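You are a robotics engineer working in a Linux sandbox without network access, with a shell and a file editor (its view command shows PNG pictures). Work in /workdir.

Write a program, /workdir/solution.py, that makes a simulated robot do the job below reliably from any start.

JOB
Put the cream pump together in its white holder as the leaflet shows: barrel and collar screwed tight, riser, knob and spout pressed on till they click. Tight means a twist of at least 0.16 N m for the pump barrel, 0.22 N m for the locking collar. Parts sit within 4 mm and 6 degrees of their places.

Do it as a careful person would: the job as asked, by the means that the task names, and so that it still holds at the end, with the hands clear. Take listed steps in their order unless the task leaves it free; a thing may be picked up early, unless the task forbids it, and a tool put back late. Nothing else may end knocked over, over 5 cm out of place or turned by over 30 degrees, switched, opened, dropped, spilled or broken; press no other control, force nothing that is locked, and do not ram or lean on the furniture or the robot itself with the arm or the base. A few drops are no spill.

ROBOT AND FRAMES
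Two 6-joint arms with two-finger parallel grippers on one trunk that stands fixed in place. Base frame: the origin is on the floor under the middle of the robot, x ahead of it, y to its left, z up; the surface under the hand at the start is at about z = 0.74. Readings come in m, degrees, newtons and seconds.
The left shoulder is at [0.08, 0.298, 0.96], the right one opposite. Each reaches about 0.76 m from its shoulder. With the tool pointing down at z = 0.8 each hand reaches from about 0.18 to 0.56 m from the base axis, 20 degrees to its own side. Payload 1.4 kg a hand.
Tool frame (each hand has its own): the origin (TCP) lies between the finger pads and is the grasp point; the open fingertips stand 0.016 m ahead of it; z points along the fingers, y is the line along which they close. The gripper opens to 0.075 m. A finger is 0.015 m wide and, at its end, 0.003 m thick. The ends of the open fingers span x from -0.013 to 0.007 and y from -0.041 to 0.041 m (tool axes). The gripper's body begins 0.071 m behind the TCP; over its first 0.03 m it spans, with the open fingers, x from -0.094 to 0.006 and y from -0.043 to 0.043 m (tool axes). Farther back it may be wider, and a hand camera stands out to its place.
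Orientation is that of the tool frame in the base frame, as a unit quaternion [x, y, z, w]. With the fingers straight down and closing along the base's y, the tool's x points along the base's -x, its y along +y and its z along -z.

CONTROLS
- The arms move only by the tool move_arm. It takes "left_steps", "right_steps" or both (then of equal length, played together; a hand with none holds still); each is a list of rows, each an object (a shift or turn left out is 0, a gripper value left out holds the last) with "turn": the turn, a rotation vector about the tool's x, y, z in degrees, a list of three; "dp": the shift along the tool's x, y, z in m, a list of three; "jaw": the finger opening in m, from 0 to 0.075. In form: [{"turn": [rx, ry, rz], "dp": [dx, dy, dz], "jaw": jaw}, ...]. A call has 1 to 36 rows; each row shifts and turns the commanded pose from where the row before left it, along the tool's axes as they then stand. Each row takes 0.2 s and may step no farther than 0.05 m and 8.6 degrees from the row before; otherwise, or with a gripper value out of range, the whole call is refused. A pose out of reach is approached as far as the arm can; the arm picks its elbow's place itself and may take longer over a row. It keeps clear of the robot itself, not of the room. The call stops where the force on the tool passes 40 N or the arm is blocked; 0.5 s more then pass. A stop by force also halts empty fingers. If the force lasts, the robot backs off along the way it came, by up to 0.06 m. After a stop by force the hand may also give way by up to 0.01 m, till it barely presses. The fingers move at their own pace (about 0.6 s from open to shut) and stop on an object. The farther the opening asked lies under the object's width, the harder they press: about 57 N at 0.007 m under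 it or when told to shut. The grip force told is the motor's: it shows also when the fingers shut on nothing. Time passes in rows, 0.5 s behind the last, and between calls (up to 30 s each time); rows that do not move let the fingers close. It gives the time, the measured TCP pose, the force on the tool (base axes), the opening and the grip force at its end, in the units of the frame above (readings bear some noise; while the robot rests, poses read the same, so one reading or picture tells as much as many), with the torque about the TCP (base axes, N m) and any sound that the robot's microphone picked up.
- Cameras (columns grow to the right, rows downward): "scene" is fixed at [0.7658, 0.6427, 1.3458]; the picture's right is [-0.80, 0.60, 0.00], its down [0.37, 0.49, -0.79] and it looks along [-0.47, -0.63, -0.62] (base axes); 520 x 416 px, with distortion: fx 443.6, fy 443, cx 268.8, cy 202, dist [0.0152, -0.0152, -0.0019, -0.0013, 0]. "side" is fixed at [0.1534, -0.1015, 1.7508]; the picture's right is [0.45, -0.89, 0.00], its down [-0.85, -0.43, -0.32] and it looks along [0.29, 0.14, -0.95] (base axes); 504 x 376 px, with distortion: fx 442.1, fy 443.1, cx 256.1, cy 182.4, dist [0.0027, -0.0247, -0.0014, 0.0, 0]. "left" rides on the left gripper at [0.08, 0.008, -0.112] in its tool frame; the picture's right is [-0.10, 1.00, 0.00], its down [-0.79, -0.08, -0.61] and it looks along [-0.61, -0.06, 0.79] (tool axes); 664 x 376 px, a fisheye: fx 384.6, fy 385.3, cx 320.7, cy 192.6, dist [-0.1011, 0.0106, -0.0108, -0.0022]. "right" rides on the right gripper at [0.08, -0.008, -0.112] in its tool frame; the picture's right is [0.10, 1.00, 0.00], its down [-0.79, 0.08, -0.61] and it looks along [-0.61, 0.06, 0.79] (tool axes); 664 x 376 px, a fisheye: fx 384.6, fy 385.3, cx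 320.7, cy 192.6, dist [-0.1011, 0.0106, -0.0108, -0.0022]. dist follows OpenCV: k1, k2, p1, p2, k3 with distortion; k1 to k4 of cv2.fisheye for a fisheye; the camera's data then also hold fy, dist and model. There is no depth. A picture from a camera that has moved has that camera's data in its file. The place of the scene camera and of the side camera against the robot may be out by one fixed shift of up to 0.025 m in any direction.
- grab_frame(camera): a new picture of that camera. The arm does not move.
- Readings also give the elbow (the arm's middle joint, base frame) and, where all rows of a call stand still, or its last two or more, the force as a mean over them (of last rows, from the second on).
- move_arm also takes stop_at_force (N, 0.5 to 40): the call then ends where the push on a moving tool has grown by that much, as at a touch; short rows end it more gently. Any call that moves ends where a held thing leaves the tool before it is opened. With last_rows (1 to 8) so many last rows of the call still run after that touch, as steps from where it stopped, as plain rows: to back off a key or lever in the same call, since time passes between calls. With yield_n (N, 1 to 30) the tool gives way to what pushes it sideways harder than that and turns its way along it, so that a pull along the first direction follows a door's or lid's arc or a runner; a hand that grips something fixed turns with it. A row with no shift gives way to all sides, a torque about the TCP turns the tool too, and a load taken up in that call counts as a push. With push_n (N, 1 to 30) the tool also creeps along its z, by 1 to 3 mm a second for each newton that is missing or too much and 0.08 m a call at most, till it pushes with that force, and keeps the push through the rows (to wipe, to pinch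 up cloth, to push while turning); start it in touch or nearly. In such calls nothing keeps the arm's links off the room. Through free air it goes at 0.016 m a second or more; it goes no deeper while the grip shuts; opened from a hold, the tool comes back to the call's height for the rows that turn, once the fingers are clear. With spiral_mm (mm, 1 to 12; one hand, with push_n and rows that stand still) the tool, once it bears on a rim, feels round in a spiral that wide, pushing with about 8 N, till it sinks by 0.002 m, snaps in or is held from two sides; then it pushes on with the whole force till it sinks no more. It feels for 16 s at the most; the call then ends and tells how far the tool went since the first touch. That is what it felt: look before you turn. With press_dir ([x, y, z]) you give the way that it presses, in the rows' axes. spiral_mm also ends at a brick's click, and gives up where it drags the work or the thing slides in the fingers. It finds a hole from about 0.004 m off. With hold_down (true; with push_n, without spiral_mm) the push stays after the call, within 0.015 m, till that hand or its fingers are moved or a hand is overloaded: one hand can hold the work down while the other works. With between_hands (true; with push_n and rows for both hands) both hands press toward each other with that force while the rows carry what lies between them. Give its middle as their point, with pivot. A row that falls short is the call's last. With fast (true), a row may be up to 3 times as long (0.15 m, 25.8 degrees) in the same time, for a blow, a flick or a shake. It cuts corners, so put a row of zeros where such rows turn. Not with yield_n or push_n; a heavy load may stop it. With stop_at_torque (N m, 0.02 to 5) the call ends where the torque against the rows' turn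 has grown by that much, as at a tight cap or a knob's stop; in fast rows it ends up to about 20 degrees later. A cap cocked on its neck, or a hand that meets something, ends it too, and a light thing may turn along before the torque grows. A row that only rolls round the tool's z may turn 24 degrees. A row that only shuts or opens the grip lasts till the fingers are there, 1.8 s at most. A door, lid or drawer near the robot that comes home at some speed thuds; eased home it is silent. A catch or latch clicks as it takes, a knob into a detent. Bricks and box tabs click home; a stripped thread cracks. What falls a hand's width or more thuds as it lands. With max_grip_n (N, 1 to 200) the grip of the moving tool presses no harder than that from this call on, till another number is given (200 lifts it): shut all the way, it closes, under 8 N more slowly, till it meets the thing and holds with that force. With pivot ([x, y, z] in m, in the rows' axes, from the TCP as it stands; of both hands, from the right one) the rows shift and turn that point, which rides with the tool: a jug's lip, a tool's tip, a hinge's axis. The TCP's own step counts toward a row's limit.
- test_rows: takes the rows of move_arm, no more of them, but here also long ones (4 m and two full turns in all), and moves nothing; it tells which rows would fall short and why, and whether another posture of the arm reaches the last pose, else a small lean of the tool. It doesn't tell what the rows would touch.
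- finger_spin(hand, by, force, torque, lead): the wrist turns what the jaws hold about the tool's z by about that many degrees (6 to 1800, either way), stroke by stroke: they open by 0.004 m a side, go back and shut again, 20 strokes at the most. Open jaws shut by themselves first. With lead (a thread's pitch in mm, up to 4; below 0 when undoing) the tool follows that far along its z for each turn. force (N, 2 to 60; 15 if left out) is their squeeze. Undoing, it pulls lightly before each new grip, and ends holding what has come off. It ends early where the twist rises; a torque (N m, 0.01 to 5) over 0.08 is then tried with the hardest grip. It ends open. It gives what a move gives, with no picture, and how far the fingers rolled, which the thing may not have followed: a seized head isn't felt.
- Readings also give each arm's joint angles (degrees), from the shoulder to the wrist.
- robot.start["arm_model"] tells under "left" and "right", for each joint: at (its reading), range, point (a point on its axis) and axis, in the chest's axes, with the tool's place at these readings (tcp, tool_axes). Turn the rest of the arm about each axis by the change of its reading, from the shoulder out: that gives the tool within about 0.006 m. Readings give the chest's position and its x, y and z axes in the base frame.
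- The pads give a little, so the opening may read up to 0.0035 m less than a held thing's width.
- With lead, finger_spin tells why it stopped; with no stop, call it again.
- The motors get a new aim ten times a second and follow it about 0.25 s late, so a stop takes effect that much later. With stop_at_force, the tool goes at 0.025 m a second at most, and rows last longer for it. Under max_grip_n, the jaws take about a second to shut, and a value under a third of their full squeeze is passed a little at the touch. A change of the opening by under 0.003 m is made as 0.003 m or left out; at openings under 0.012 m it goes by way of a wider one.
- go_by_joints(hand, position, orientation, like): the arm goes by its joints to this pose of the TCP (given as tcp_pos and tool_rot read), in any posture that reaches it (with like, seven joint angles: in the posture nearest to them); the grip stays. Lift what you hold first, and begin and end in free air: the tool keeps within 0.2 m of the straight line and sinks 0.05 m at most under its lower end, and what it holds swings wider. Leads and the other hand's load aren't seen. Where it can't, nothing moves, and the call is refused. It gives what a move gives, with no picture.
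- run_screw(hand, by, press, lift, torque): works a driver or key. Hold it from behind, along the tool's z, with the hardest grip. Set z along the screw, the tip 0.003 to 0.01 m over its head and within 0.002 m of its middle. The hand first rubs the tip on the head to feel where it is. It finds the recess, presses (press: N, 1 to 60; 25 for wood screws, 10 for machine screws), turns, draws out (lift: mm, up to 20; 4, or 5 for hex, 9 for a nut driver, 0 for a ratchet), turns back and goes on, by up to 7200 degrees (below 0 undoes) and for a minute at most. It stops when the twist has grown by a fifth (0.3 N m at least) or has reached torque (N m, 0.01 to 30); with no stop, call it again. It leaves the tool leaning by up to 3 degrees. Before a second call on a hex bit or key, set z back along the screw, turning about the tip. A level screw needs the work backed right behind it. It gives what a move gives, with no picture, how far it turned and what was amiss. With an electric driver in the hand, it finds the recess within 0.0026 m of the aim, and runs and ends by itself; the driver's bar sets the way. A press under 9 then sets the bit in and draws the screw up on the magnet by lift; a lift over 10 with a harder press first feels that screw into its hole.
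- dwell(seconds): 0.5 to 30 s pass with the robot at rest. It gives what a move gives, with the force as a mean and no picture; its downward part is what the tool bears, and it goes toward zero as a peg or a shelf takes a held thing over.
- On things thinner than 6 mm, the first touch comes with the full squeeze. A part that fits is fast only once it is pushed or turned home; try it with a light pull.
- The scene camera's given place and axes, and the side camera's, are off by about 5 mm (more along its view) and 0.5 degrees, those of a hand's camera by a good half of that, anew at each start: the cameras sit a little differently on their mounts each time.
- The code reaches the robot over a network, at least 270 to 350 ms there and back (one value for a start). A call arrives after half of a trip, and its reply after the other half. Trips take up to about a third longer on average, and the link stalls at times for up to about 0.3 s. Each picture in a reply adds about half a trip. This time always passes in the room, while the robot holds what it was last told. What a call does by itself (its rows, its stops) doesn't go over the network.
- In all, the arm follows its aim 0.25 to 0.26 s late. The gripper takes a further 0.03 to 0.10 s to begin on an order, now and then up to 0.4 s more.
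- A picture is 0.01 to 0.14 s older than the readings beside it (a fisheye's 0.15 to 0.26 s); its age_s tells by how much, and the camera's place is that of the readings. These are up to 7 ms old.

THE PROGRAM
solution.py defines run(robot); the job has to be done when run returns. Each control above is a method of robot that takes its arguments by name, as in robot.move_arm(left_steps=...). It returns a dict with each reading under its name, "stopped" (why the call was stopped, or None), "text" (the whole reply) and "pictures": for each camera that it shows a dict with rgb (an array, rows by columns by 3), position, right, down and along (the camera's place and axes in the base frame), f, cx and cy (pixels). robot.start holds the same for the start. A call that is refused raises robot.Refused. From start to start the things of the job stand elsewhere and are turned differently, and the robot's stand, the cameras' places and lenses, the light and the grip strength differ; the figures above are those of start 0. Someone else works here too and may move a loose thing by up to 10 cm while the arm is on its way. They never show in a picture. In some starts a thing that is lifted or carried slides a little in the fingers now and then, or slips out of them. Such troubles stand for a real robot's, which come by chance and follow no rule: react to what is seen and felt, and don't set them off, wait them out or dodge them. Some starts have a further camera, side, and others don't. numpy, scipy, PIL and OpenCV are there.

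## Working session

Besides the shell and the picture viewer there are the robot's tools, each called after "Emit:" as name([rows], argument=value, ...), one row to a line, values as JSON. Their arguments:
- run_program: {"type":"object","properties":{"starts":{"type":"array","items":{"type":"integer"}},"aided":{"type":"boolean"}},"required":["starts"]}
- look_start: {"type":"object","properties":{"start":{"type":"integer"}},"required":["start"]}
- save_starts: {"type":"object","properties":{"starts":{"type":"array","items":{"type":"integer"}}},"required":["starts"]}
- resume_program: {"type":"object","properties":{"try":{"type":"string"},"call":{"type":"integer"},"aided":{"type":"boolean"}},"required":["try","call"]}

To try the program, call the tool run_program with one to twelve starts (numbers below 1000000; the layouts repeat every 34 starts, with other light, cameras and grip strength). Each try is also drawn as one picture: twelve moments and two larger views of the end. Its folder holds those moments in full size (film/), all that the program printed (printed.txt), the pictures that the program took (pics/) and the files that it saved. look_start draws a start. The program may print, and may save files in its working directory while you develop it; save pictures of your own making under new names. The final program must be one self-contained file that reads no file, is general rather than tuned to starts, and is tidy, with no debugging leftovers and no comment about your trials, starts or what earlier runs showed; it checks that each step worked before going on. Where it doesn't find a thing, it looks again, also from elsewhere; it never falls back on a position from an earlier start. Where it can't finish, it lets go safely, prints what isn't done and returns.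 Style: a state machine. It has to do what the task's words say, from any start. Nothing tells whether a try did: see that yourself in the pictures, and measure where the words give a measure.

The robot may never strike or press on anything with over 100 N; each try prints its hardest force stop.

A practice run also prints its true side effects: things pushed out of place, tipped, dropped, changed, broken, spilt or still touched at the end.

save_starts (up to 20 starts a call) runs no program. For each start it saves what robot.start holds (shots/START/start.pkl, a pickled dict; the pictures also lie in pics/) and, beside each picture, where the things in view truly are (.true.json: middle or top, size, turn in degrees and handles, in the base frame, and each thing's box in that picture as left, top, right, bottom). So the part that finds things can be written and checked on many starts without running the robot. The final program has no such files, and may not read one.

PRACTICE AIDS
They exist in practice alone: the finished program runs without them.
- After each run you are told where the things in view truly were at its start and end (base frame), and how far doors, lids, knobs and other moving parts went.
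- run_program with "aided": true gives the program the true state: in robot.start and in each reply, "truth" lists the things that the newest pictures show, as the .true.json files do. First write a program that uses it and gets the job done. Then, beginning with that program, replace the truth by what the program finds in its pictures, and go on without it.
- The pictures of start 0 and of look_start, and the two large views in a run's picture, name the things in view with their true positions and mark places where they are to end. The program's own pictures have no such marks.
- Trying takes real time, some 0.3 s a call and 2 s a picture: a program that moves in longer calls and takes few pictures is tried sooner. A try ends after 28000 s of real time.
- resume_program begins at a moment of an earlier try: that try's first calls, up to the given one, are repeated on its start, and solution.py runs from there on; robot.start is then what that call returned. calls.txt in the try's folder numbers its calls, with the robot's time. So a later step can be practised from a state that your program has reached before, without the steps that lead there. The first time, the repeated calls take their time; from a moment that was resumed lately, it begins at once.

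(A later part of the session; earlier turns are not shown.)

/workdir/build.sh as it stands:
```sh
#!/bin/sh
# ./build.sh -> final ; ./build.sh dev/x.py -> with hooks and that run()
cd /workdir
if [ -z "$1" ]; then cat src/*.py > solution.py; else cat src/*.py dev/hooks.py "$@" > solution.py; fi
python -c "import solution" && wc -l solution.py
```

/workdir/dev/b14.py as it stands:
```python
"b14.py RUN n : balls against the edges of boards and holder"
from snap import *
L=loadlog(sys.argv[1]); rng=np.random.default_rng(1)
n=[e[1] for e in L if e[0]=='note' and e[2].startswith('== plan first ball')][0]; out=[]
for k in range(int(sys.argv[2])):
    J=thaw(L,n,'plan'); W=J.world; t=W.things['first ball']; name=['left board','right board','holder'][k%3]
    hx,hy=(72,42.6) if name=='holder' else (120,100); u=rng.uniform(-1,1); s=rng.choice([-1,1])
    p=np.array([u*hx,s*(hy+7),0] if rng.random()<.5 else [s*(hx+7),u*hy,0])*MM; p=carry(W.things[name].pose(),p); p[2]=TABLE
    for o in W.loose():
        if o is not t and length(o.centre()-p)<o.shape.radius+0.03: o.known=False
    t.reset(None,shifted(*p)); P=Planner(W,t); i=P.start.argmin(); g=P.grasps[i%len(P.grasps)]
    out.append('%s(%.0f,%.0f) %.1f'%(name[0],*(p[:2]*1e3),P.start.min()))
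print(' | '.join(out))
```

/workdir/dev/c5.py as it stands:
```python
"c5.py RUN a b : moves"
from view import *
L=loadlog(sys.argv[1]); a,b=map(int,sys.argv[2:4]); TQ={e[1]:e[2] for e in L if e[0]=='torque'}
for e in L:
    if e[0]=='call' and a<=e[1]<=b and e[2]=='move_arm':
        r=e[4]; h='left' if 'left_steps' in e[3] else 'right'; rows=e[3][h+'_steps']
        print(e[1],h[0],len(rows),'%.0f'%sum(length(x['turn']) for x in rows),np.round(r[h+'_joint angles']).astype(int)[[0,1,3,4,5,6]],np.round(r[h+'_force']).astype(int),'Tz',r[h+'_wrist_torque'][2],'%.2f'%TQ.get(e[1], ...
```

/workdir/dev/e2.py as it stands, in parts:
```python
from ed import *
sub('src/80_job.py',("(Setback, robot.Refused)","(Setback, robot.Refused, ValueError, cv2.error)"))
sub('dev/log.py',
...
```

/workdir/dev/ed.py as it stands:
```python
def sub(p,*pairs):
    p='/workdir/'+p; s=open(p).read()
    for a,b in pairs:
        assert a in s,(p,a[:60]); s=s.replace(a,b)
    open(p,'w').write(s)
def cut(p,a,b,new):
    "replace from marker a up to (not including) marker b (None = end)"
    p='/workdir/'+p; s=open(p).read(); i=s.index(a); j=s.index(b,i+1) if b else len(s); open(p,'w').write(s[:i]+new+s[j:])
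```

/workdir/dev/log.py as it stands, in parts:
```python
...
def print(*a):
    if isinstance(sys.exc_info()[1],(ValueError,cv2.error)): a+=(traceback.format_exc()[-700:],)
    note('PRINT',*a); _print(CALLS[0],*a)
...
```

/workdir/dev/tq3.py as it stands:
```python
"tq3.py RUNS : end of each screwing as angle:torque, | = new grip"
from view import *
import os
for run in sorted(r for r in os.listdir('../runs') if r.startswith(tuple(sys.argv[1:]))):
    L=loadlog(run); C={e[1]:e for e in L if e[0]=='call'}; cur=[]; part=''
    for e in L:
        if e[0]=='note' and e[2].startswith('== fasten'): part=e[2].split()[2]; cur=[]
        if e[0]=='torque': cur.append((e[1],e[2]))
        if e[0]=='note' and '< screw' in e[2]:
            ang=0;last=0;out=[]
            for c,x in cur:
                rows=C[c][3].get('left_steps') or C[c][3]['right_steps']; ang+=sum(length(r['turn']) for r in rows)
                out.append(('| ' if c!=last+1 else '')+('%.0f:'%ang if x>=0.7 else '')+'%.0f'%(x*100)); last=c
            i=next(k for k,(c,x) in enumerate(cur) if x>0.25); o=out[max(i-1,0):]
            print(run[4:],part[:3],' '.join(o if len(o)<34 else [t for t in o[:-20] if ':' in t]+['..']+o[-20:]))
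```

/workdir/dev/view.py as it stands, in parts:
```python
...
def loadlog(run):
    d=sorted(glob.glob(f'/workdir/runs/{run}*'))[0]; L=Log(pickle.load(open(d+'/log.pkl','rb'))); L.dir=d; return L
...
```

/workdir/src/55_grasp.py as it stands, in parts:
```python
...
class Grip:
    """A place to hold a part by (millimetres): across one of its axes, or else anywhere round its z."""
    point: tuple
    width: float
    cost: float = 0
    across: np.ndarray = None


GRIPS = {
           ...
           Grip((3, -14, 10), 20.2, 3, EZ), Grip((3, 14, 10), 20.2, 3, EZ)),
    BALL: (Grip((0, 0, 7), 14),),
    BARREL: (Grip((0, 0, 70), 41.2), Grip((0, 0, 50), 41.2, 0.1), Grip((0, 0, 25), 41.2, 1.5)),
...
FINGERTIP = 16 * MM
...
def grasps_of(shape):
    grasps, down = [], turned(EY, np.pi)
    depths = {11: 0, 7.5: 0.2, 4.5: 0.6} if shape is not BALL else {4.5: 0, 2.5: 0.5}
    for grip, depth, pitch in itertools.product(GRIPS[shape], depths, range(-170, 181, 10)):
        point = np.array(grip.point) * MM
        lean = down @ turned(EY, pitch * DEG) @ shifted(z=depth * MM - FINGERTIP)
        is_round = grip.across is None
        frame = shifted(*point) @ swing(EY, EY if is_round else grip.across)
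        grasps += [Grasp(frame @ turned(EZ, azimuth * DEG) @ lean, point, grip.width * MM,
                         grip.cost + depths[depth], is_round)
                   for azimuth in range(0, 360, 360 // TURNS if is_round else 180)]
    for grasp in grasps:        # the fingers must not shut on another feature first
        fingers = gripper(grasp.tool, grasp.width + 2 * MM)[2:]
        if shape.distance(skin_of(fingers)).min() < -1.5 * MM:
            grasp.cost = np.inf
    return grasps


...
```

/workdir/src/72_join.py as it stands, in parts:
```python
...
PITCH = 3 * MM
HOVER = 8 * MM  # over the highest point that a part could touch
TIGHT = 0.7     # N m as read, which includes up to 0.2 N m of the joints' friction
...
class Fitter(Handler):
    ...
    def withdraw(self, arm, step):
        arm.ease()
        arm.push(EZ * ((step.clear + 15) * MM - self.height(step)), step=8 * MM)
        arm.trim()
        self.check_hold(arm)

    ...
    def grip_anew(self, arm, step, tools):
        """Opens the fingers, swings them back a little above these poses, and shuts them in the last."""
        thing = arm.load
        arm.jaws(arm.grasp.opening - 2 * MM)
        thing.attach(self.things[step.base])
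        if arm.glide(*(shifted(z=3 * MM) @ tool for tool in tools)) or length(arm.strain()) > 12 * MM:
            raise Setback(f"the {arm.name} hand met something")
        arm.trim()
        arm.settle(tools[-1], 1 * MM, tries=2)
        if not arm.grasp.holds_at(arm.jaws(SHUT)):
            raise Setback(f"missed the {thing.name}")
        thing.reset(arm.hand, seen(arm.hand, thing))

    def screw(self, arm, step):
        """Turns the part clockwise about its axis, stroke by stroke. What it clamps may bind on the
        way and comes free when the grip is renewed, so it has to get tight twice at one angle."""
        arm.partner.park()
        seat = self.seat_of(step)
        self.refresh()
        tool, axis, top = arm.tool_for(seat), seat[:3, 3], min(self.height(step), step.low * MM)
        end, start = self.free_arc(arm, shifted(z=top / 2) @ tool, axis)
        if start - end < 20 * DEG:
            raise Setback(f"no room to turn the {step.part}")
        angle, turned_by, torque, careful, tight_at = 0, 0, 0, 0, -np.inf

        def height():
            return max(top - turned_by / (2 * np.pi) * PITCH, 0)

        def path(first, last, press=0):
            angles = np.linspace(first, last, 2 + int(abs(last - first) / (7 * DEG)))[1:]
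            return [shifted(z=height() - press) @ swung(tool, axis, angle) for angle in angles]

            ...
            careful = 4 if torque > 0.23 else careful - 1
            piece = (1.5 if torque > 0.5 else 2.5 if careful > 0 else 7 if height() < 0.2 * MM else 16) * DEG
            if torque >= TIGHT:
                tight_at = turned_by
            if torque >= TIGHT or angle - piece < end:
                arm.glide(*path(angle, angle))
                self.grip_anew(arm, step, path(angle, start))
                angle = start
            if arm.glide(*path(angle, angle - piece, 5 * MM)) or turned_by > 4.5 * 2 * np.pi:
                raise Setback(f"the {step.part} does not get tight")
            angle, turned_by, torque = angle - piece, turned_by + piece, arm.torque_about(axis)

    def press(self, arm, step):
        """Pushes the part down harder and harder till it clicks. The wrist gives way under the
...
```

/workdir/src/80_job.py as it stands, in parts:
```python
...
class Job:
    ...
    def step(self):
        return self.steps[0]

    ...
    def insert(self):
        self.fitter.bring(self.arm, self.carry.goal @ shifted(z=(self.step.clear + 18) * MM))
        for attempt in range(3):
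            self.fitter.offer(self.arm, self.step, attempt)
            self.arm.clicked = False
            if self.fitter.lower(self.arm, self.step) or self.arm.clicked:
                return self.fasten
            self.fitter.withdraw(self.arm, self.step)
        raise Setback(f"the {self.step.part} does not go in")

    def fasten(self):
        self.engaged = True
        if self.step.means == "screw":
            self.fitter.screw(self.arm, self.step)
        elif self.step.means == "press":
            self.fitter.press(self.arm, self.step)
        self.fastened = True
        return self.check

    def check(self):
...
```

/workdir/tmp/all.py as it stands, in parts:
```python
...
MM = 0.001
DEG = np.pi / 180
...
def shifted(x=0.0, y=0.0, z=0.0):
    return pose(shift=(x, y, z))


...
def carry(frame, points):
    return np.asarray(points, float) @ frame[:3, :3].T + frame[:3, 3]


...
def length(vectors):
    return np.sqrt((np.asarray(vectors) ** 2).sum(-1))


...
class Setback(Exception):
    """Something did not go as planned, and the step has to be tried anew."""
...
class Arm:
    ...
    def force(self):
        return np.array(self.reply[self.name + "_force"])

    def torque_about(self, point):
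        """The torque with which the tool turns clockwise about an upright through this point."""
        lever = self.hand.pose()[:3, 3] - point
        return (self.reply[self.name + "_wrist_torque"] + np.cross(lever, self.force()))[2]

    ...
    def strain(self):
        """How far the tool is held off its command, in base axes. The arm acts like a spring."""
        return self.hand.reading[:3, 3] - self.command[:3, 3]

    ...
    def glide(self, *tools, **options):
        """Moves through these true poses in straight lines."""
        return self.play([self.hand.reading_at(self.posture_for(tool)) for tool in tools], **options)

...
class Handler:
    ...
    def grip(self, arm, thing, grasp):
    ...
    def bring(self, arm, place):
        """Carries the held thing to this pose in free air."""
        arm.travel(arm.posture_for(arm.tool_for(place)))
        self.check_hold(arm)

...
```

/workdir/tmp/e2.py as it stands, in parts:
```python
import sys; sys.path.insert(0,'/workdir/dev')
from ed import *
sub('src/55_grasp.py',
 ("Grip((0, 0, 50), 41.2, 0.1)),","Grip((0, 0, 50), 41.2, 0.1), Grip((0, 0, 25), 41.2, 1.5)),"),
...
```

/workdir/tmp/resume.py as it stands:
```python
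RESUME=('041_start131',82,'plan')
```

```bash
cd /workdir && cat > tmp/e1.py <<'E'
import sys; sys.path.insert(0,'/workdir/dev')
from ed import *
sub('src/55_grasp.py',
('''    across: np.ndarray = None
''','''    across: np.ndarray = None
    forward: float = 0      # how far off the middle of the pads, toward their straight edge
'''),
("BALL: (Grip((0, 0, 7), 14),),","BALL: (Grip((0, 0, 7), 14), Grip((0, 0, 7), 14, 4, forward=3)),"),
("shifted(z=depth * MM - FINGERTIP)","shifted(-grip.forward * MM, 0, depth * MM - FINGERTIP)"))
sub('src/72_join.py',
('''way and comes free when the grip is renewed, so it has to get tight twice at one angle."""''',
 '''way and comes free when the grip is renewed, so it has to get tight twice at one angle.
        Tells whether the thread took."""'''),
("angle, turned_by, torque, careful, tight_at = 0, 0, 0, 0, -np.inf","angle, turned_by, torque, hardest, careful, tight_at = 0, 0, 0, 0, 0, -np.inf"),
('''            if arm.glide(*path(angle, angle - piece, 5 * MM)) or turned_by > 4.5 * 2 * np.pi:
                raise Setback(f"the {step.part} does not get tight")
            angle, turned_by, torque = angle - piece, turned_by + piece, arm.torque_about(axis)
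''','''            if turned_by > MOST_TURNED and hardest < 0.6 * TIGHT:
                arm.glide(*path(angle, 0))
                return False
            if turned_by > MOST_TURNED or arm.glide(*path(angle, angle - piece, 5 * MM)):
                raise Setback(f"the {step.part} does not get tight")
            angle, turned_by, torque = angle - piece, turned_by + piece, arm.torque_about(axis)
            hardest = max(hardest, torque)
        return True
'''),
("HOVER = 8 * MM  #","MOST_TURNED = 4.5 * 360 * DEG       # the threads are three turns long\nHOVER = 8 * MM  #"))
sub('src/80_job.py',
('''        self.fitter.bring(self.arm, self.carry.goal @ shifted(z=(self.step.clear + 18) * MM))
        for attempt''','''        self.fitter.bring(self.arm, self.carry.goal @ shifted(z=(self.step.clear + 18) * MM))
        return self.enter

    def enter(self):
        for attempt'''),
('''        if self.step.means == "screw":
            self.fitter.screw(self.arm, self.step)
        elif self.step.means == "press":
            self.fitter.press(self.arm, self.step)
        self.fastened = True
        return self.check
''','''        if self.step.means == "screw" and not self.fitter.screw(self.arm, self.step):
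            return self.lift_out
        if self.step.means == "press":
            self.fitter.press(self.arm, self.step)
        self.fastened = True
        return self.check

    def lift_out(self):
        """A part that spins freely has missed its thread, and has to go in anew."""
        print(f"The {self.step.part} has missed its thread.")
        self.legs += 3
        if self.legs > self.LEGS:
            return self.finish
        self.fitter.withdraw(self.arm, self.step)
        self.engaged = False
        return self.enter
'''))
E
python tmp/e1.py; cd dev; python b14.py 055_start155 30; python b14.py 055_start152 30; cat r.sh; python - <<'E'
from view import *
import os
o=[]
for run in sorted(r for r in os.listdir('../runs') if r.startswith('055')):
    L=loadlog(run); T=[e for e in L if e[0]=='torque']
    if run.endswith('159'): print('159 max',max(e[2] for e in T if e[1]<=416),max(e[2] for e in T))
E
```

```text
l(560,243) 3.0 | r(552,-348) 3.5 | h(442,12) 1.6 | l(560,234) 3.0 | r(553,-301) 2.2 | h(541,-41) 2.8 | l(560,257) 3.0 | r(342,-164) 2.4 | h(442,-35) 1.5 | l(549,373) 1.1 | r(340,-289) 1.5 | h(463,-78) 2.9 | l(456,373) 1.6 | r(506,-112) 4.4 | h(527,80) 1.9 | l(346,256) 2.5 | r(473,-365) 0.7 | h(471,-78) 2.8 | l(454,119) 1.1 | r(374,-363) 2.6 | h(541,-26) 3.6 | l(559,174) 3.1 | r(367,-108) 2.7 | h(541,-54) 2.5 | l(407,119) 1.1 | r(495,-111) 3.6 | h(473,80) 1.6 | l(514,373) 2.7 | r(381,-109) 3.1 | h(485,80) 1.6
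l(443,138) 3.1 | r(511,-501) 1.4 | h(341,-90) 1.6 | l(443,129) 3.3 | r(521,-455) 3.3 | h(440,-143) 1.4 | l(442,152) 2.7 | r(339,-281) 3.2 | h(341,-138) 1.7 | l(424,267) 0.6 | r(313,-404) 1.8 | h(362,-180) 1.6 | l(332,262) 2.7 | r(510,-261) inf | h(426,-22) 0.9 | l(228,138) inf | r(430,-504) 2.7 | h(370,-180) 1.6 | l(345,8) 1.8 | r(334,-483) 2.6 | h(440,-128) 1.5 | l(447,69) 3.1 | r(374,-232) 3.0 | h(440,-156) 1.4 | l(298,5) 1.1 | r(499,-259) 3.1 | h(372,-22) 1.1 | l(389,265) 4.8 | r(387,-235) 4.2 | h(384,-22) 1.1
#!/bin/sh
# dev/r.sh RUN CALL STATE [extra files] : resume build
cd /workdir; echo "RESUME=('$1',$2,'$3')" > tmp/resume.py; shift 3; ./build.sh dev/log.py tmp/resume.py "$@"
159 max 0.23682909585928302 0.3165944648784052
```

```bash
cd /workdir && cat dev/x23.py; sed -n '186,188p' runs/055_start159/calls.txt | cut -c1-100; dev/r.sh 055_start159 187 fasten dev/x23.py
```

```text
_adv=Job.advance
def adv(self):
    _adv(self); return None
Job.advance=adv
186 344.5 s move_arm
187 345.6 s move_arm
188 349.9 s move_arm
2916 solution.py
```

Emit:
resume_program(try="055_start159", call=187)

```text
start 159: the program ran to its end; ended at 967 s after 388 calls; force stops 0; side effects: none; picture: runs/056_start159/film.png
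truly, at the start (base frame, m): valve body middle [0.405, 0.242, 0.768], turned -35.0 degrees; valve ball middle [0.581, 0.291, 0.755], turned -106.0 degrees; valve ball middle [0.566, 0.232, 0.755], turned -88.0 degrees; return spring middle [0.525, 0.023, 0.767], turned -15.0 degrees; pump plunger middle [0.297, 0.153, 0.777], turned 149.0 degrees; cover plate middle [0.266, -0.396, 0.751], turned -117.0 degrees; pump barrel middle [0.472, 0.064, 0.76], turned -53.0 degrees; riser tube middle [0.446, -0.306, 0.808], turned -92.0 degrees; locking collar middle [0.38, -0.127, 0.755], turned -169.0 degrees; pump knob middle [0.553, -0.149, 0.752], turned -91.0 degrees; pump spout middle [0.445, -0.381, 0.779], turned -92.0 degrees; drying board middle [0.489, 0.244, 0.752], turned -94.0 degrees; drying board middle [0.396, -0.304, 0.76], turned -92.0 degrees; yellow price ticket middle [0.4, -0.779, 0.77], turned -90.0 degrees; red plug middle [0.334, 0.508, 0.747], turned -90.0 degrees
truly, at the end (base frame, m): valve body middle [0.438, -0.049, 0.768], turned -90.0 degrees; return spring middle [0.525, 0.023, 0.767], turned -15.0 degrees; pump plunger middle [0.297, 0.153, 0.777], turned 149.0 degrees; cover plate middle [0.266, -0.396, 0.751], turned -117.0 degrees; pump barrel middle [0.438, -0.02, 0.819], turned 120.0 degrees; riser tube middle [0.446, -0.306, 0.808], turned -92.0 degrees; locking collar middle [0.38, -0.127, 0.755], turned -169.0 degrees; pump knob middle [0.553, -0.149, 0.752], turned -91.0 degrees; pump spout middle [0.445, -0.381, 0.779], turned -92.0 degrees; green plug middle [0.25, 0.508, 0.747], turned -90.0 degrees; red plug middle [0.334, 0.508, 0.747], turned -90.0 degrees; drying board middle [0.396, -0.304, 0.76], turned -92.0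 degrees; blue plug middle [0.292, 0.578, 0.747], turned -90.0 degrees; drying board middle [0.489, 0.244, 0.752], turned -94.0 degrees; yellow plug middle [0.376, 0.578, 0.747], turned -90.0 degrees; leaflet middle [0.754, 0.003, 0.873], turned -98.0 degrees
407 The barrel has missed its thread.
439 Setback: the left hand met something.
575 The barrel is in place.
```

```bash
cd /workdir && awk '$1>=407' runs/056_start159/notes.txt | cut -c1-150 | head -50; cd dev; python c5.py 056_start159 422 441 | cut -c1-130; python tq3.py 056 | cut -c1-300
```

```text
407   < screw False [-0.3 -0.7  0.   1.1  1.  10.9] strain [-0.1 -0.3  1. ] F [-3.  0.  1.] gap 39.4
407 == lift_out barrel t=672 cpu=2 mem=142
407 PRINT The barrel has missed its thread.
409     look l barrel 0.63/74 [101.6 -67.9 -72.4  67.4  -0.7  28.9]
409 == enter barrel t=674 cpu=2 mem=142
410     look l body 0.59/3 barrel 0.61/74 [ -0.6   0.7 -95.  -31.7  -1.1  32. ]
411   < watch right True
412     look r body 0.64/53 barrel 0.72/47 [  0.4   0.4 -95.  -29.1  -0.6  30.5]
416     look l body 0.50/3 barrel 0.62/72 [ -0.7  -0.2 -94.6 -30.8  -0.5  36.5]
417     look r body 0.35/55 barrel 0.71/46 [ -0.5  -0.3 -94.6 -30.2  -0.4  36. ]
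421     look l body 0.47/3 barrel 0.64/73 [ -0.6  -0.4 -94.3 -29.4  -0.8  37.3]
422     look r body 0.22/60 barrel 0.74/45 [ -0.7  -0.4 -94.  -31.1   0.1  36.6]
426     look l body 0.42/4 barrel 0.64/73 [ -0.5  -0.4 -93.9 -30.   -0.6  37.4]
427     look r body 0.21/58 barrel 0.71/46 [ -0.6  -0.5 -93.9 -30.4  -0.7  36.9]
430   < align None [-0.   0.   0.  -0.  -0.7 18.3] strain [0.  0.3 0. ] F [ 2. -1. -5.] gap 39.3
430   < offer None [-0.   0.   0.  -0.  -0.7 18.3] strain [0.  0.3 0. ] F [ 2. -1. -5.] gap 39.3
433   < lower True [-0.   0.3 -0.  -0.4  0.8  7.5] strain [-0.  -1.3  1.3] F [-0.  2. -0.] gap 39.3
433 == fasten barrel t=702 cpu=6 mem=179
439 PRINT Setback: the left hand met something.
439 == recover barrel t=718 cpu=6 mem=179
439 == check barrel t=718 cpu=6 mem=179
443   < watch left True
444     look l body 0.53/48 barrel 0.63/117 [ -0.2  -0.2   0.  -28.4   0.6  28.5]
445   < watch left True
446     look l body 0.56/58 barrel 0.55/85 [ -0.1  -0.4  -0.  -29.4   0.4  28.8]
447   < watch left True
448     look l body 0.54/37 barrel 0.63/108 [ -0.2   0.2  -0.  -28.4   0.3  28.6]
448   < measure True [-0.2  0.2 -0.   0.6  0.3  8.4] strain [ 1.1 -0.   0.6] F [-0.  1.  2.] gap 75.0
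448 == regrip barrel t=748 cpu=10 mem=213
451     look r barrel 0.47/97 barrel [442. -22. 828.] t1 y30
453     look r barrel 0.57/140 barrel [442. -22. 828.] t0 y30
455     look r barrel 0.60/145 barrel [442. -21. 828.] t0 y30
456   < grip strain [-0.1 -0.1 -0.3] F [-7. -5.  0.] gap 40.3 off [-0.  -0.1  0.1  0.7  0.   0.2]
456 == fasten barrel t=770 cpu=15 mem=228
569   < screw True [-0.4 -0.3  0.   2.6 -1.1 -5.6] strain [ 1.8 -2.2  3.8] F [ 8.  3. 10.] gap 39.4
569 == check barrel t=953 cpu=16 mem=228
574   < watch right True
575     look r body 0.56/59 barrel 0.46/125 [  0.2   0.1   0.  -29.5   0.7  20.6]
575   < measure True [ 0.2  0.1 -0.  -0.5  0.7  0.4] strain [-0.1  0.1  0.9] F [0. 0. 2.] gap 75.0
575 == advance barrel t=966 cpu=17 mem=228
575 PRINT The barrel is in place.
423 l 1 0 [ 27  30 126 -38  44 -14] [ 4 -1 -3] Tz -0.1 0.00 gap 39.3 [425.8  -8.4 865.3] 
424 l 1 0 [ 27  30 126 -38  44 -14] [ 4 -1 -6] Tz -0.08 0.00 gap 39.3 [425.7  -8.5 865.8] 
425 l 1 0 [ 27  29 125 -38  44 -14] [ 0  0 -7] Tz -0.03 0.00 gap 39.3 [425.8  -8.3 866.4] 
428 l 1 0 [ 27  29 126 -39  44 -14] [ 0  0 -6] Tz -0.05 0.00 gap 39.3 [425.4  -8.5 866.6] 
429 l 1 0 [ 27  29 126 -38  45 -14] [ 1  1 -7] Tz -0.05 0.00 gap 39.3 [425.3  -9.2 868. ] 
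430 l 1 0 [ 27  29 126 -39  45 -14] [ 2 -1 -5] Tz -0.01 0.00 gap 39.3 [426.   -8.7 868.1] 
431 l 2 0 [ 27  30 126 -40  45 -14] [-2  2 -1] Tz -0.03 0.00 gap 39.3 [426.2  -9.5 862.9] 
432 l 2 0 [ 27  31 126 -41  45 -14] [0 0 0] Tz -0.04 0.00 gap 39.3 [425.8  -9.8 858.9] 
433 l 1 0 [ 27  31 126 -42  45 -14] [0 2 0] Tz -0.07 0.00 gap 39.3 [425.9 -10.4 857.2] 
434 r 19 29 [-45 -13 110  63  89   4] [ 0 -1 -2] Tz -0.02 0.00 gap 74.6 [ 241.7 -475.4 1003.5] 
435 l 3 15 [ 24  35 114 -21  29 -30] [-7  2 -2] Tz 0.1 0.14 gap 39.3 [430.   -8.  858.8] 
436 l 3 14 [ 22  44  91  22  18 -62] [-10   1   0] Tz 0.07 0.12 gap 39.3 [435.2  -7.8 862.1] 
437 l 1 0 [ 22  44  90  23  18 -62] [-8  1 -2] Tz 0.01 0.00 gap 39.3 [435.7  -8.  863.6] 
438 l 1 0 [ 22  44  91  21  18 -63] [ 0  0 -3] Tz 0.02 0.00 gap 51.3 [439.1 -10.4 867.1] 
439 l 21 144 [ 56  59  58  71 156 107] [-1  6  0] Tz -0.03 0.00 gap 51.3 [437.6 -21.2 857.8] 
440 l 3 2 [ 56  58  59  70 157 107] [-1  4 -1] Tz 0.04 0.00 gap 51.3 [438.9 -23.8 866.5] 
441 l 1 0 [ 56  57  60  69 157 107] [ 2 -8 -1] Tz 0.01 0.00 gap 62.4 [440.4 -25.5 867.4] Traceback (most recent call last):
  File "/workdir/dev/tq3.py", line 14, in <module>
    i=next(k for k,(c,x) in enumerate(cur) if x>0.25); o=out[max(i-1,0):]
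StopIteration
```

```bash
cd /workdir && python - <<'E'
import sys; sys.path.insert(0,'/workdir/dev')
from ed import *
sub('src/72_join.py',('''        if arm.glide(*(shifted(z=3 * MM) @ tool for tool in tools)) or length(arm.strain()) > 12 * MM:
''','''        halted = arm.glide(*(shifted(z=3 * MM) @ tool for tool in tools))
        if halted or length(arm.strain()) > 12 * MM and length(arm.force()) > 12:
'''))
E
awk '$1>=707 && $1<=760' runs/055_start152/notes.txt | grep -E "knob" | cut -c1-150 | head -14; awk '$1>=955 && $1<=1005' runs/054_start11/notes.txt | grep -E "knob" | cut -c1-150 | head -14; cd dev; python view.py 055_start152 709,712 knob 0.07; cp ../tmp/a.png ../tmp/b.png; python view.py 054_start11 959,961,963 knob 0.07; python -c "
import cv2,numpy as np
a,b=cv2.imread('../tmp/a.png'),cv2.imread('../tmp/b.png'); w=max(a.shape[1],b.shape[1]); f=lambda x:np.pad(x,((0,0),(0,w-x.shape[1]),(0,0)))
cv2.imwrite('../tmp/a.png',cv2.resize(np.vstack([f(b),f(a)]),None,fx=.7,fy=.7))"
```

```text
707 == plan knob t=1289 cpu=146 mem=310
707   plan knob [ 263. -345.  749.] t0 y-45 | right cost 1.3 at [ 0.  0. 18.] tilt 10>10 seat
707 == fetch knob t=1289 cpu=147 mem=310
710     look r knob 0.75/41 knob [ 262. -344.  749.] t0 y-45
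712     look r knob 0.02/47 knob [ 262. -344.  749.] t0 y-45
712 PRINT Setback: the knob has gone.
712 == recover knob t=1302 cpu=147 mem=310
712 == survey knob t=1302 cpu=148 mem=310
751      knob [ 193. -392.  751.] t0 y-0
751 == plan knob t=1405 cpu=155 mem=312
751   plan knob [ 193. -392.  751.] t0 y-46 | right cost 1.5 at [ 0.  0. 18.] tilt 10>10 seat
751 == fetch knob t=1405 cpu=155 mem=313
753     look r knob 0.85/15 knob [ 191. -393.  751.] t0 y-46
755     look r knob 0.00/0 knob [ 191. -393.  751.] t0 y-46
957     look r knob 0.00/0 knob [ 611. -391.  751.] t0 y89
960     look r knob 0.75/45 knob [ 609. -392.  752.] t0 y89
963     look r knob 0.01/49 knob [ 609. -392.  752.] t0 y89
963 PRINT Setback: the knob has gone.
963 == recover knob t=1864 cpu=229 mem=318
963 == survey knob t=1864 cpu=229 mem=318
1002      knob [ 544. -337.  752.] t0 y0
1002 == plan knob t=1970 cpu=237 mem=320
1002   plan knob [ 544. -337.  752.] t0 y69 | right cost 1.3 at [ 0.  0. 18.] tilt 20>20 seat
1002 == fetch knob t=1970 cpu=237 mem=320
1004     look r knob 0.77/38 knob [ 544. -338.  752.] t0 y69
```

```bash
cd /workdir && ./build.sh && awk 'length>110{print FILENAME": "FNR": "length}' src/*.py | wc -l; awk 'length>120{print FILENAME": "FNR": "length}' src/*.py; python - <<'E'
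import ast,re,collections
s=open('solution.py').read(); t=ast.parse(s)
names=collections.Counter(re.findall(r'[A-Za-z_]\w*',s))
for n in ast.walk(t):
    if isinstance(n,(ast.FunctionDef,ast.ClassDef)) and names[n.name]<2 and not n.name.startswith('__'): print('unused',n.name)
    if isinstance(n,ast.Assign):
        for x in ast.walk(n):
            if isinstance(x,ast.Name) and isinstance(x.ctx,ast.Store) and names[x.id]<2: print('unused var',x.id)
            if isinstance(x,ast.Attribute) and isinstance(x.ctx,ast.Store) and names[x.attr]<2: print('unused attr',x.attr)
for f in ast.walk(t):
    if isinstance(f,ast.FunctionDef):
        st={x.id for x in ast.walk(f) if isinstance(x,ast.Name) and isinstance(x.ctx,ast.Store)}|{a.arg for a in f.args.args}
        ld={x.id for x in ast.walk(f) if isinstance(x,ast.Name) and isinstance(x.ctx,ast.Load)}
        if st-ld-{'_','self'}: print(f.name,st-ld-{'_','self'})
E
python -m pyflakes solution.py 2>&1 | head -5; cat src/10_shapes.py src/20_camera.py
```

```text
2799 solution.py
26
src/30_belief.py: 167: 121
src/40_world.py: 104: 122
src/60_search.py: 366: 123
src/68_plan.py: 79: 125
src/72_join.py: 71: 129
unused wrapped
limbs {'eye', 'step'}
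edges {'step'}
check {'height'}
python3.13: No module named pyflakes
# ---------------------------------------------------------------------------------------------
# Shapes: convex solids less cuts, dimensioned in millimetres.
# ---------------------------------------------------------------------------------------------

def along_line(start, end, step):
    count = max(1, round(length(end - start) / step))
    return start + (np.arange(count)[:, None] + 0.5) / count * (end - start)


def round_about(radius, step):
    count = max(12, round(2 * np.pi * radius / step))
    angles = (np.arange(count) + 0.5) / count * 2 * np.pi
    return np.c_[np.cos(angles), np.sin(angles), np.zeros(count)]


class Hull:
    """The convex solid between two quadrilaterals with matching corners."""

    def __init__(self, lower, upper):
        lower, upper = np.array(lower, float) * MM, np.array(upper, float) * MM
        self.corners = np.vstack([lower, upper])
        self.planes = np.unique(ConvexHull(self.corners).equations.round(8), axis=0)
        self.lines = [*zip(lower, np.roll(lower, 1, 0)), *zip(upper, np.roll(upper, 1, 0)),
                      *zip(lower, upper)]

    def distance(self, points):
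        return (points @ self.planes[:, :3].T + self.planes[:, 3]).max(-1)

    def crossing(self, eye, rays):
        """How far along each ray it enters and leaves the solid."""
        rate = rays @ self.planes[:, :3].T + 1e-12
        reach = -(self.planes[:, :3] @ eye + self.planes[:, 3]) / rate
        return np.where(rate < 0, reach, -np.inf).max(1), np.where(rate > 0, reach, np.inf).min(1)

    def edges(self, step):
        """Points on the sharp edges, with the direction of the edge."""
        runs = [(along_line(a, b, step), unit(b - a)) for a, b in self.lines]
        return np.vstack([np.c_[points, np.tile(way, (len(points), 1))] for points, way in runs])

    def limbs(self, eye, step):
        """Points where a curved face turns away from the eye, with direction and normal."""
        return np.empty((0, 9))

    def skin(self, step):
        grid = self.corners[[0, 1, 3, 2, 4, 5, 7, 6]].reshape(2, 2, 2, 3)
        for axis in range(3):
            start, end = np.split(grid, 2, axis)
            count = 2 + int(length(end - start).max() / step)
            grid = np.concatenate(np.linspace(start, end, count), axis)
        outside = np.ones(grid.shape[:3], bool)
        outside[1:-1, 1:-1, 1:-1] = False
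        return grid[outside]


class Cylinder:
    def __init__(self, diameter, start, end):
        start, end = np.array(start, float) * MM, np.array(end, float) * MM
        self.radius, self.height = diameter * MM / 2, length(end - start)
        self.frame = pose(shift=start) @ swing(EZ, unit(end - start))
        self.back = inverse(self.frame)

    def distance(self, points):
        local = carry(self.back, points)
        out = length(local[..., :2]) - self.radius
        beyond = abs(local[..., 2] - self.height / 2) - self.height / 2
        return np.where((out > 0) & (beyond > 0), np.hypot(out, beyond), np.maximum(out, beyond))

    def crossing(self, eye, rays):
        eye, rays = carry(self.back, eye), rays @ self.frame[:3, :3] + 1e-12
        spread = (rays[:, :2] ** 2).sum(1)
        middle = -(rays[:, :2] @ eye[:2]) / spread
        half = np.sqrt(np.maximum(middle ** 2 - (eye[:2] @ eye[:2] - self.radius ** 2) / spread, 0))
        ends = (np.array([[0], [self.height]]) - eye[2]) / rays[:, 2]
        return np.maximum(middle - half, ends.min(0)), np.minimum(middle + half, ends.max(0))

    def edges(self, step):
        ring = round_about(self.radius, step)
        ways = np.cross(EZ, ring) @ self.frame[:3, :3].T
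        return np.vstack([np.c_[carry(self.frame, ring * self.radius + EZ * z), ways]
                          for z in (0, self.height)])

    def limbs(self, eye, step):
        eye = carry(self.back, eye)
        if length(eye[:2]) <= self.radius:
            return np.empty((0, 9))
        angles = heading(eye) + np.arccos(self.radius / length(eye[:2])) * np.array([-1, 1])
        axis = along_line(0 * EZ, EZ * self.height, step)
        normals = np.repeat(np.c_[np.cos(angles), np.sin(angles), [0, 0]], len(axis), 0)
        points = carry(self.frame, np.tile(axis, (2, 1)) + normals * self.radius)
        return np.c_[points, np.tile(self.frame[:3, 2], (len(points), 1)),
                     normals @ self.frame[:3, :3].T]

    def skin(self, step):
        ring = round_about(self.radius, step) * self.radius
        levels = np.linspace(0, self.height, 2 + int(self.height / step))
        return carry(self.frame, np.vstack([ring + EZ * z for z in levels]))


class Sphere:
    def __init__(self, diameter, height):
        self.radius, self.centre = diameter * MM / 2, EZ * height * MM

    def distance(self, points):
        return length(points - self.centre) - self.radius

    def crossing(self, eye, rays):
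        eye, spread = eye - self.centre, (rays ** 2).sum(1)
        middle = -(rays @ eye) / spread
        half = np.sqrt(np.maximum(middle ** 2 - (eye @ eye - self.radius ** 2) / spread, 0))
        return middle - half, middle + half

    def edges(self, step):
        return np.empty((0, 6))

    def limbs(self, eye, step):
        toward = unit(eye - self.centre)
        ring = carry(swing(EZ, toward), round_about(self.radius, step))
        normals = unit(ring + toward * self.radius / length(eye - self.centre))
        return np.c_[self.centre + normals * self.radius, np.cross(toward, ring), normals]

    def skin(self, step):
        return self.centre + self.radius * np.vstack([round_about(self.radius, step), EZ, -EZ])


def rectangle(x0, x1, y0, y1, z):
    return [(x0, y0, z), (x1, y0, z), (x1, y1, z), (x0, y1, z)]


def box(x0, x1, y0, y1, z0, z1):
    return Hull(rectangle(x0, x1, y0, y1, z0), rectangle(x0, x1, y0, y1, z1))


def post(diameter, z0, z1, x=0.0, y=0.0):
    return Cylinder(diameter, (x, y, z0), (x, y, z1))


@dataclass
class Outline:
    """Edge points as one eye sees them, in the shape's own axes."""
    points: np.ndarray
    ways: np.ndarray        # along the edge
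    normals: np.ndarray     # out of the shape
    outer: np.ndarray       # true where the background lies on the other side

    def __getitem__(self, keep):
        return Outline(self.points[keep], self.ways[keep], self.normals[keep], self.outer[keep])

    def __len__(self):
        return len(self.points)


class Shape:
    """`tone` tells how the shape stands out from its background. Cuts must not overlap."""

    def __init__(self, tone, solids, cuts=(), marks=(), step=2):
        self.tone, self.solids, self.cuts, self.step = tone, list(solids), list(cuts), step * MM
        self.skin = np.vstack([solid.skin(3 * self.step) for solid in self.solids])
        self.centre = (self.skin.min(0) + self.skin.max(0)) / 2
        self.radius = length(self.skin - self.centre).max()
        self.creases = np.vstack([self.convex_edges(), *map(self.painted, marks)])

    def distance(self, points):
        result = np.min([solid.distance(points) for solid in self.solids], axis=0)
        for cut in self.cuts:
            result = np.maximum(result, -cut.distance(points))
        return result

    def convex_edges(self):
        """Those edges of the solids and cuts that have air on three sides in the whole."""
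        edges = np.vstack([piece.edges(self.step) for piece in self.solids + self.cuts])
        across = unit(np.cross(edges[:, 3:], (0.3, 0.5, 0.8)))
        ring = round_about(1, 0.2)
        around = (ring[:, 0, None, None] * across
                  + ring[:, 1, None, None] * np.cross(edges[:, 3:], across))
        inside = self.distance(edges[:, :3] + 0.2 * MM * around) < 0
        normals = -unit((around * inside[..., None]).sum(0))
        return np.c_[edges, normals][(inside.mean(0) > 0.1) & (inside.mean(0) < 0.4)]

    def painted(self, band):
        """The borders of a band of another colour round a post."""
        edges = band.edges(self.step)
        outward = unit(np.cross(edges[:, 3:], EZ))
        return np.c_[edges, unit(outward + 0.5 * unit(edges[:, 2:3] - edges[:, 2].mean()) * EZ)]

    def thickness(self, eye, rays, near, far):
        """How much of the shape each ray passes through between `near` and `far`."""
        total = np.zeros(len(rays))
        holes = [cut.crossing(eye, rays) for cut in self.cuts]
        for solid in self.solids:
            enter, leave = solid.crossing(eye, rays)
            enter, leave = np.maximum(enter, near), np.minimum(leave, far)
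            total += np.maximum(leave - enter, 0)
            for start, end in holes:
                total -= np.maximum(np.minimum(leave, end) - np.maximum(enter, start), 0)
        return total * length(rays)

    def outline(self, eye):
        rows = np.vstack([self.creases] + [solid.limbs(eye, self.step) for solid in self.solids])
        points, ways, normals = rows[:, :3], rows[:, 3:6], rows[:, 6:]
        rays = points + 0.2 * MM * normals - eye
        seen = self.thickness(eye, rays, 0, 1) < 0.02 * MM
        outer = self.thickness(eye, rays, 1, 9) < 0.02 * MM
        return Outline(points, ways, normals, outer)[seen]


# ---------------------------------------------------------------------------------------------
# Pictures, and the fit of a shape's outline to them.
# ---------------------------------------------------------------------------------------------

class Lens:
    def __init__(self, data):
        self.focal = np.array([data["f"], data["fy"]])
        self.centre = np.array([data["cx"], data["cy"]])
        self.bend = np.r_[np.asarray(data["dist"])[::-1], 1]
        self.size = np.array(np.shape(data["rgb"])[1::-1])

    def project(self, points):
        off_axis = length(points[..., :2]) + 1e-12
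        angle = np.arctan2(off_axis, points[..., 2])
        radius = angle * np.polyval(self.bend, np.minimum(angle, 1.1) ** 2)
        return points[..., :2] * (radius / off_axis)[..., None] * self.focal + self.centre

    def ray(self, pixels):
        flat = (np.asarray(pixels, float) - self.centre) / self.focal
        angle = radius = length(flat)
        for _ in range(10):
            angle = radius / np.polyval(self.bend, np.minimum(angle, 1.1) ** 2)
        return np.concatenate([unit(flat) * np.sin(angle)[..., None], np.cos(angle)[..., None]], -1)

    def shows(self, pixels, margin=3):
        within = ((pixels > margin) & (pixels < self.size - 1 - margin)).all(-1)
        return within & (length((pixels - self.centre) / self.focal) < 0.85)


class Picture(Lens):
    """A fisheye picture with the opening of the fingers in it."""

    def __init__(self, data, gap):
        super().__init__(data)
        self.rgb, self.gap = np.asarray(data["rgb"]), gap

    @property
    @lru_cache(maxsize=4)
    def slopes(self):
        """The colour gradients along the columns and rows, and the size of their grain."""
        smooth = cv2.GaussianBlur(self.rgb.astype(np.float32), (0, 0), 0.8)
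        slopes = [cv2.Scharr(smooth, -1, dx, 1 - dx, scale=1 / 32) for dx in (1, 0)]
        unclipped = (smooth.max(2) < 245) & (smooth.max(2) > 50)
        return *slopes, float(np.median(abs(slopes[0][unclipped])))


def sample(image, pixels):
    if not len(pixels):
        return np.zeros(pixels.shape[:-1] + image.shape[2:], image.dtype)
    flat = pixels.reshape(len(pixels), -1, 2).astype(np.float32)
    values = cv2.remap(image, flat, None, cv2.INTER_LINEAR, borderMode=cv2.BORDER_REPLICATE)
    return values.reshape(pixels.shape[:-1] + image.shape[2:])


# The change of colour on leaving a shape of that tone.
LEAVING = {"dark": (0.33, 0.33, 0.33), "blue": (0.7, 0, -0.7), "red": (-0.3, 0.55, 0.4)}


class Trace:
    """An outline laid over a picture, with the likeliest edges across each of its points."""
    CHOICES = 4

    def __init__(self, picture, shape, outline, relative):
        self.picture, self.shape, self.outline = picture, shape, outline
        points = carry(relative, outline.points)
        self.pixels = picture.project(points)
        self.scale = picture.focal[0] / length(carry(relative, shape.centre))
        moves = np.stack([picture.project(points + 1e-4 * axis) - self.pixels
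                          for axis in relative[:3, :3].T], 1) / 1e-4
        self.stride = np.einsum("nkp,nk->np", moves, outline.ways) * shape.step
        across = unit(self.stride[:, ::-1] * (1, -1))
        outward = np.einsum("nkp,nk,np->n", moves, outline.normals, across)
        self.across = across * np.where(outward < 0, -1, 1)[:, None]
        rate = np.einsum("nkp,np->nk", moves, self.across)
        self.jacobian = np.c_[np.cross(outline.points, rate), rate]
        self.weights = np.minimum(length(self.stride) / 8, 1)
        if shape.tone in LEAVING:
            self.weights *= np.where(outline.outer, 1, 0.4)
        elif shape.tone == "coil":
            self.weights *= outline.outer

    def slopes(self, offsets, strides):
        """The colour gradients across and along each point, at offsets across and strides along."""
        pixels = (self.pixels[:, None, None] + self.across[:, None, None] * offsets[:, None]
                  + self.stride[:, None, None] * np.array(strides)[:, None, None])
        gx, gy = (sample(image, pixels) for image in self.picture.slopes[:2])
        nx, ny = self.across.T[..., None, None, None]
        return gx * nx + gy * ny, gy * nx - gx * ny

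    def contrast(self, offsets):
        """The strength of an edge of the expected kind at these offsets across each point."""
        normal, sideways = (slope.mean(1) for slope in self.slopes(offsets, (-0.4, 0, 0.4)))
        strength = length(normal) / 3 ** 0.5
        if self.shape.tone == "coil":
            return self.coil_contrast(offsets, strength)
        if self.shape.tone in LEAVING:
            strength = np.where(self.outline.outer[:, None], normal @ LEAVING[self.shape.tone], strength)
        return strength - 0.7 * length(sideways) / 3 ** 0.5

    def coil_contrast(self, offsets, strength):
        """A spring ends where its turns do: it is busy within and calm without."""
        turns = abs(self.slopes(offsets, np.linspace(-1.7, 1.7, 9))[1].mean(-1)).mean(1)
        sides = -14 * np.gradient(np.sqrt(turns + self.picture.slopes[2]), offsets, axis=1)
        beyond = np.max([abs(self.slopes(offsets + gap, (0,))[0].mean((1, 3)))
                         for gap in 3 + np.arange(5) * MM * self.scale], 0)
        ends = (strength - beyond) * self.outline.outer[:, None]
        return np.where(abs(self.outline.ways[:, 2:]) > 0.5, sides, ends)

    def search(self, reach):
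        offsets = np.arange(-reach - 1.5, reach + 1.6, 0.5)
        contrast = np.maximum(self.contrast(offsets), 0)
        before, here, after = contrast[:, :-2], contrast[:, 1:-1], contrast[:, 2:]
        peaks = np.where((here > before) & (here >= after), here, 0)
        places = offsets[1:-1] + 0.25 * (before - after) / np.minimum(before - 2 * here + after, -1e-6)
        faint = 0.8 + 2 * self.picture.slopes[2]
        merit = peaks ** 2 / (peaks ** 2 + faint ** 2) * (0.6 + 0.4 * peaks / (peaks + 4 * faint))
        best = np.argsort(-merit, 1)[:, :self.CHOICES]
        self.merits = np.take_along_axis(merit, best, 1)
        self.offsets = np.where(self.merits > 0, np.take_along_axis(places, best, 1), 0)

    def affinity(self, twists, blur):
        misses = self.offsets - (twists @ self.jacobian.T)[..., None]
        return self.merits * np.exp(-0.5 * (misses / blur) ** 2)

    def pull(self, twists, blur):
        """The normal equations that draw each of these twists toward the edges near it."""
        share = self.affinity(twists, blur) ** 2
        share *= self.weights[:, None] / (share.sum(-1, keepdims=True) + 0.05) / blur ** 2
        return ((self.jacobian.T * share.sum(-1)[:, None]) @ self.jacobian,
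                (share * self.offsets).sum(-1) @ self.jacobian)

    def support(self, twists, blur=1.2):
        """The weight of the points that lie on an edge."""
        return self.affinity(twists, blur).max(-1) @ self.weights
```

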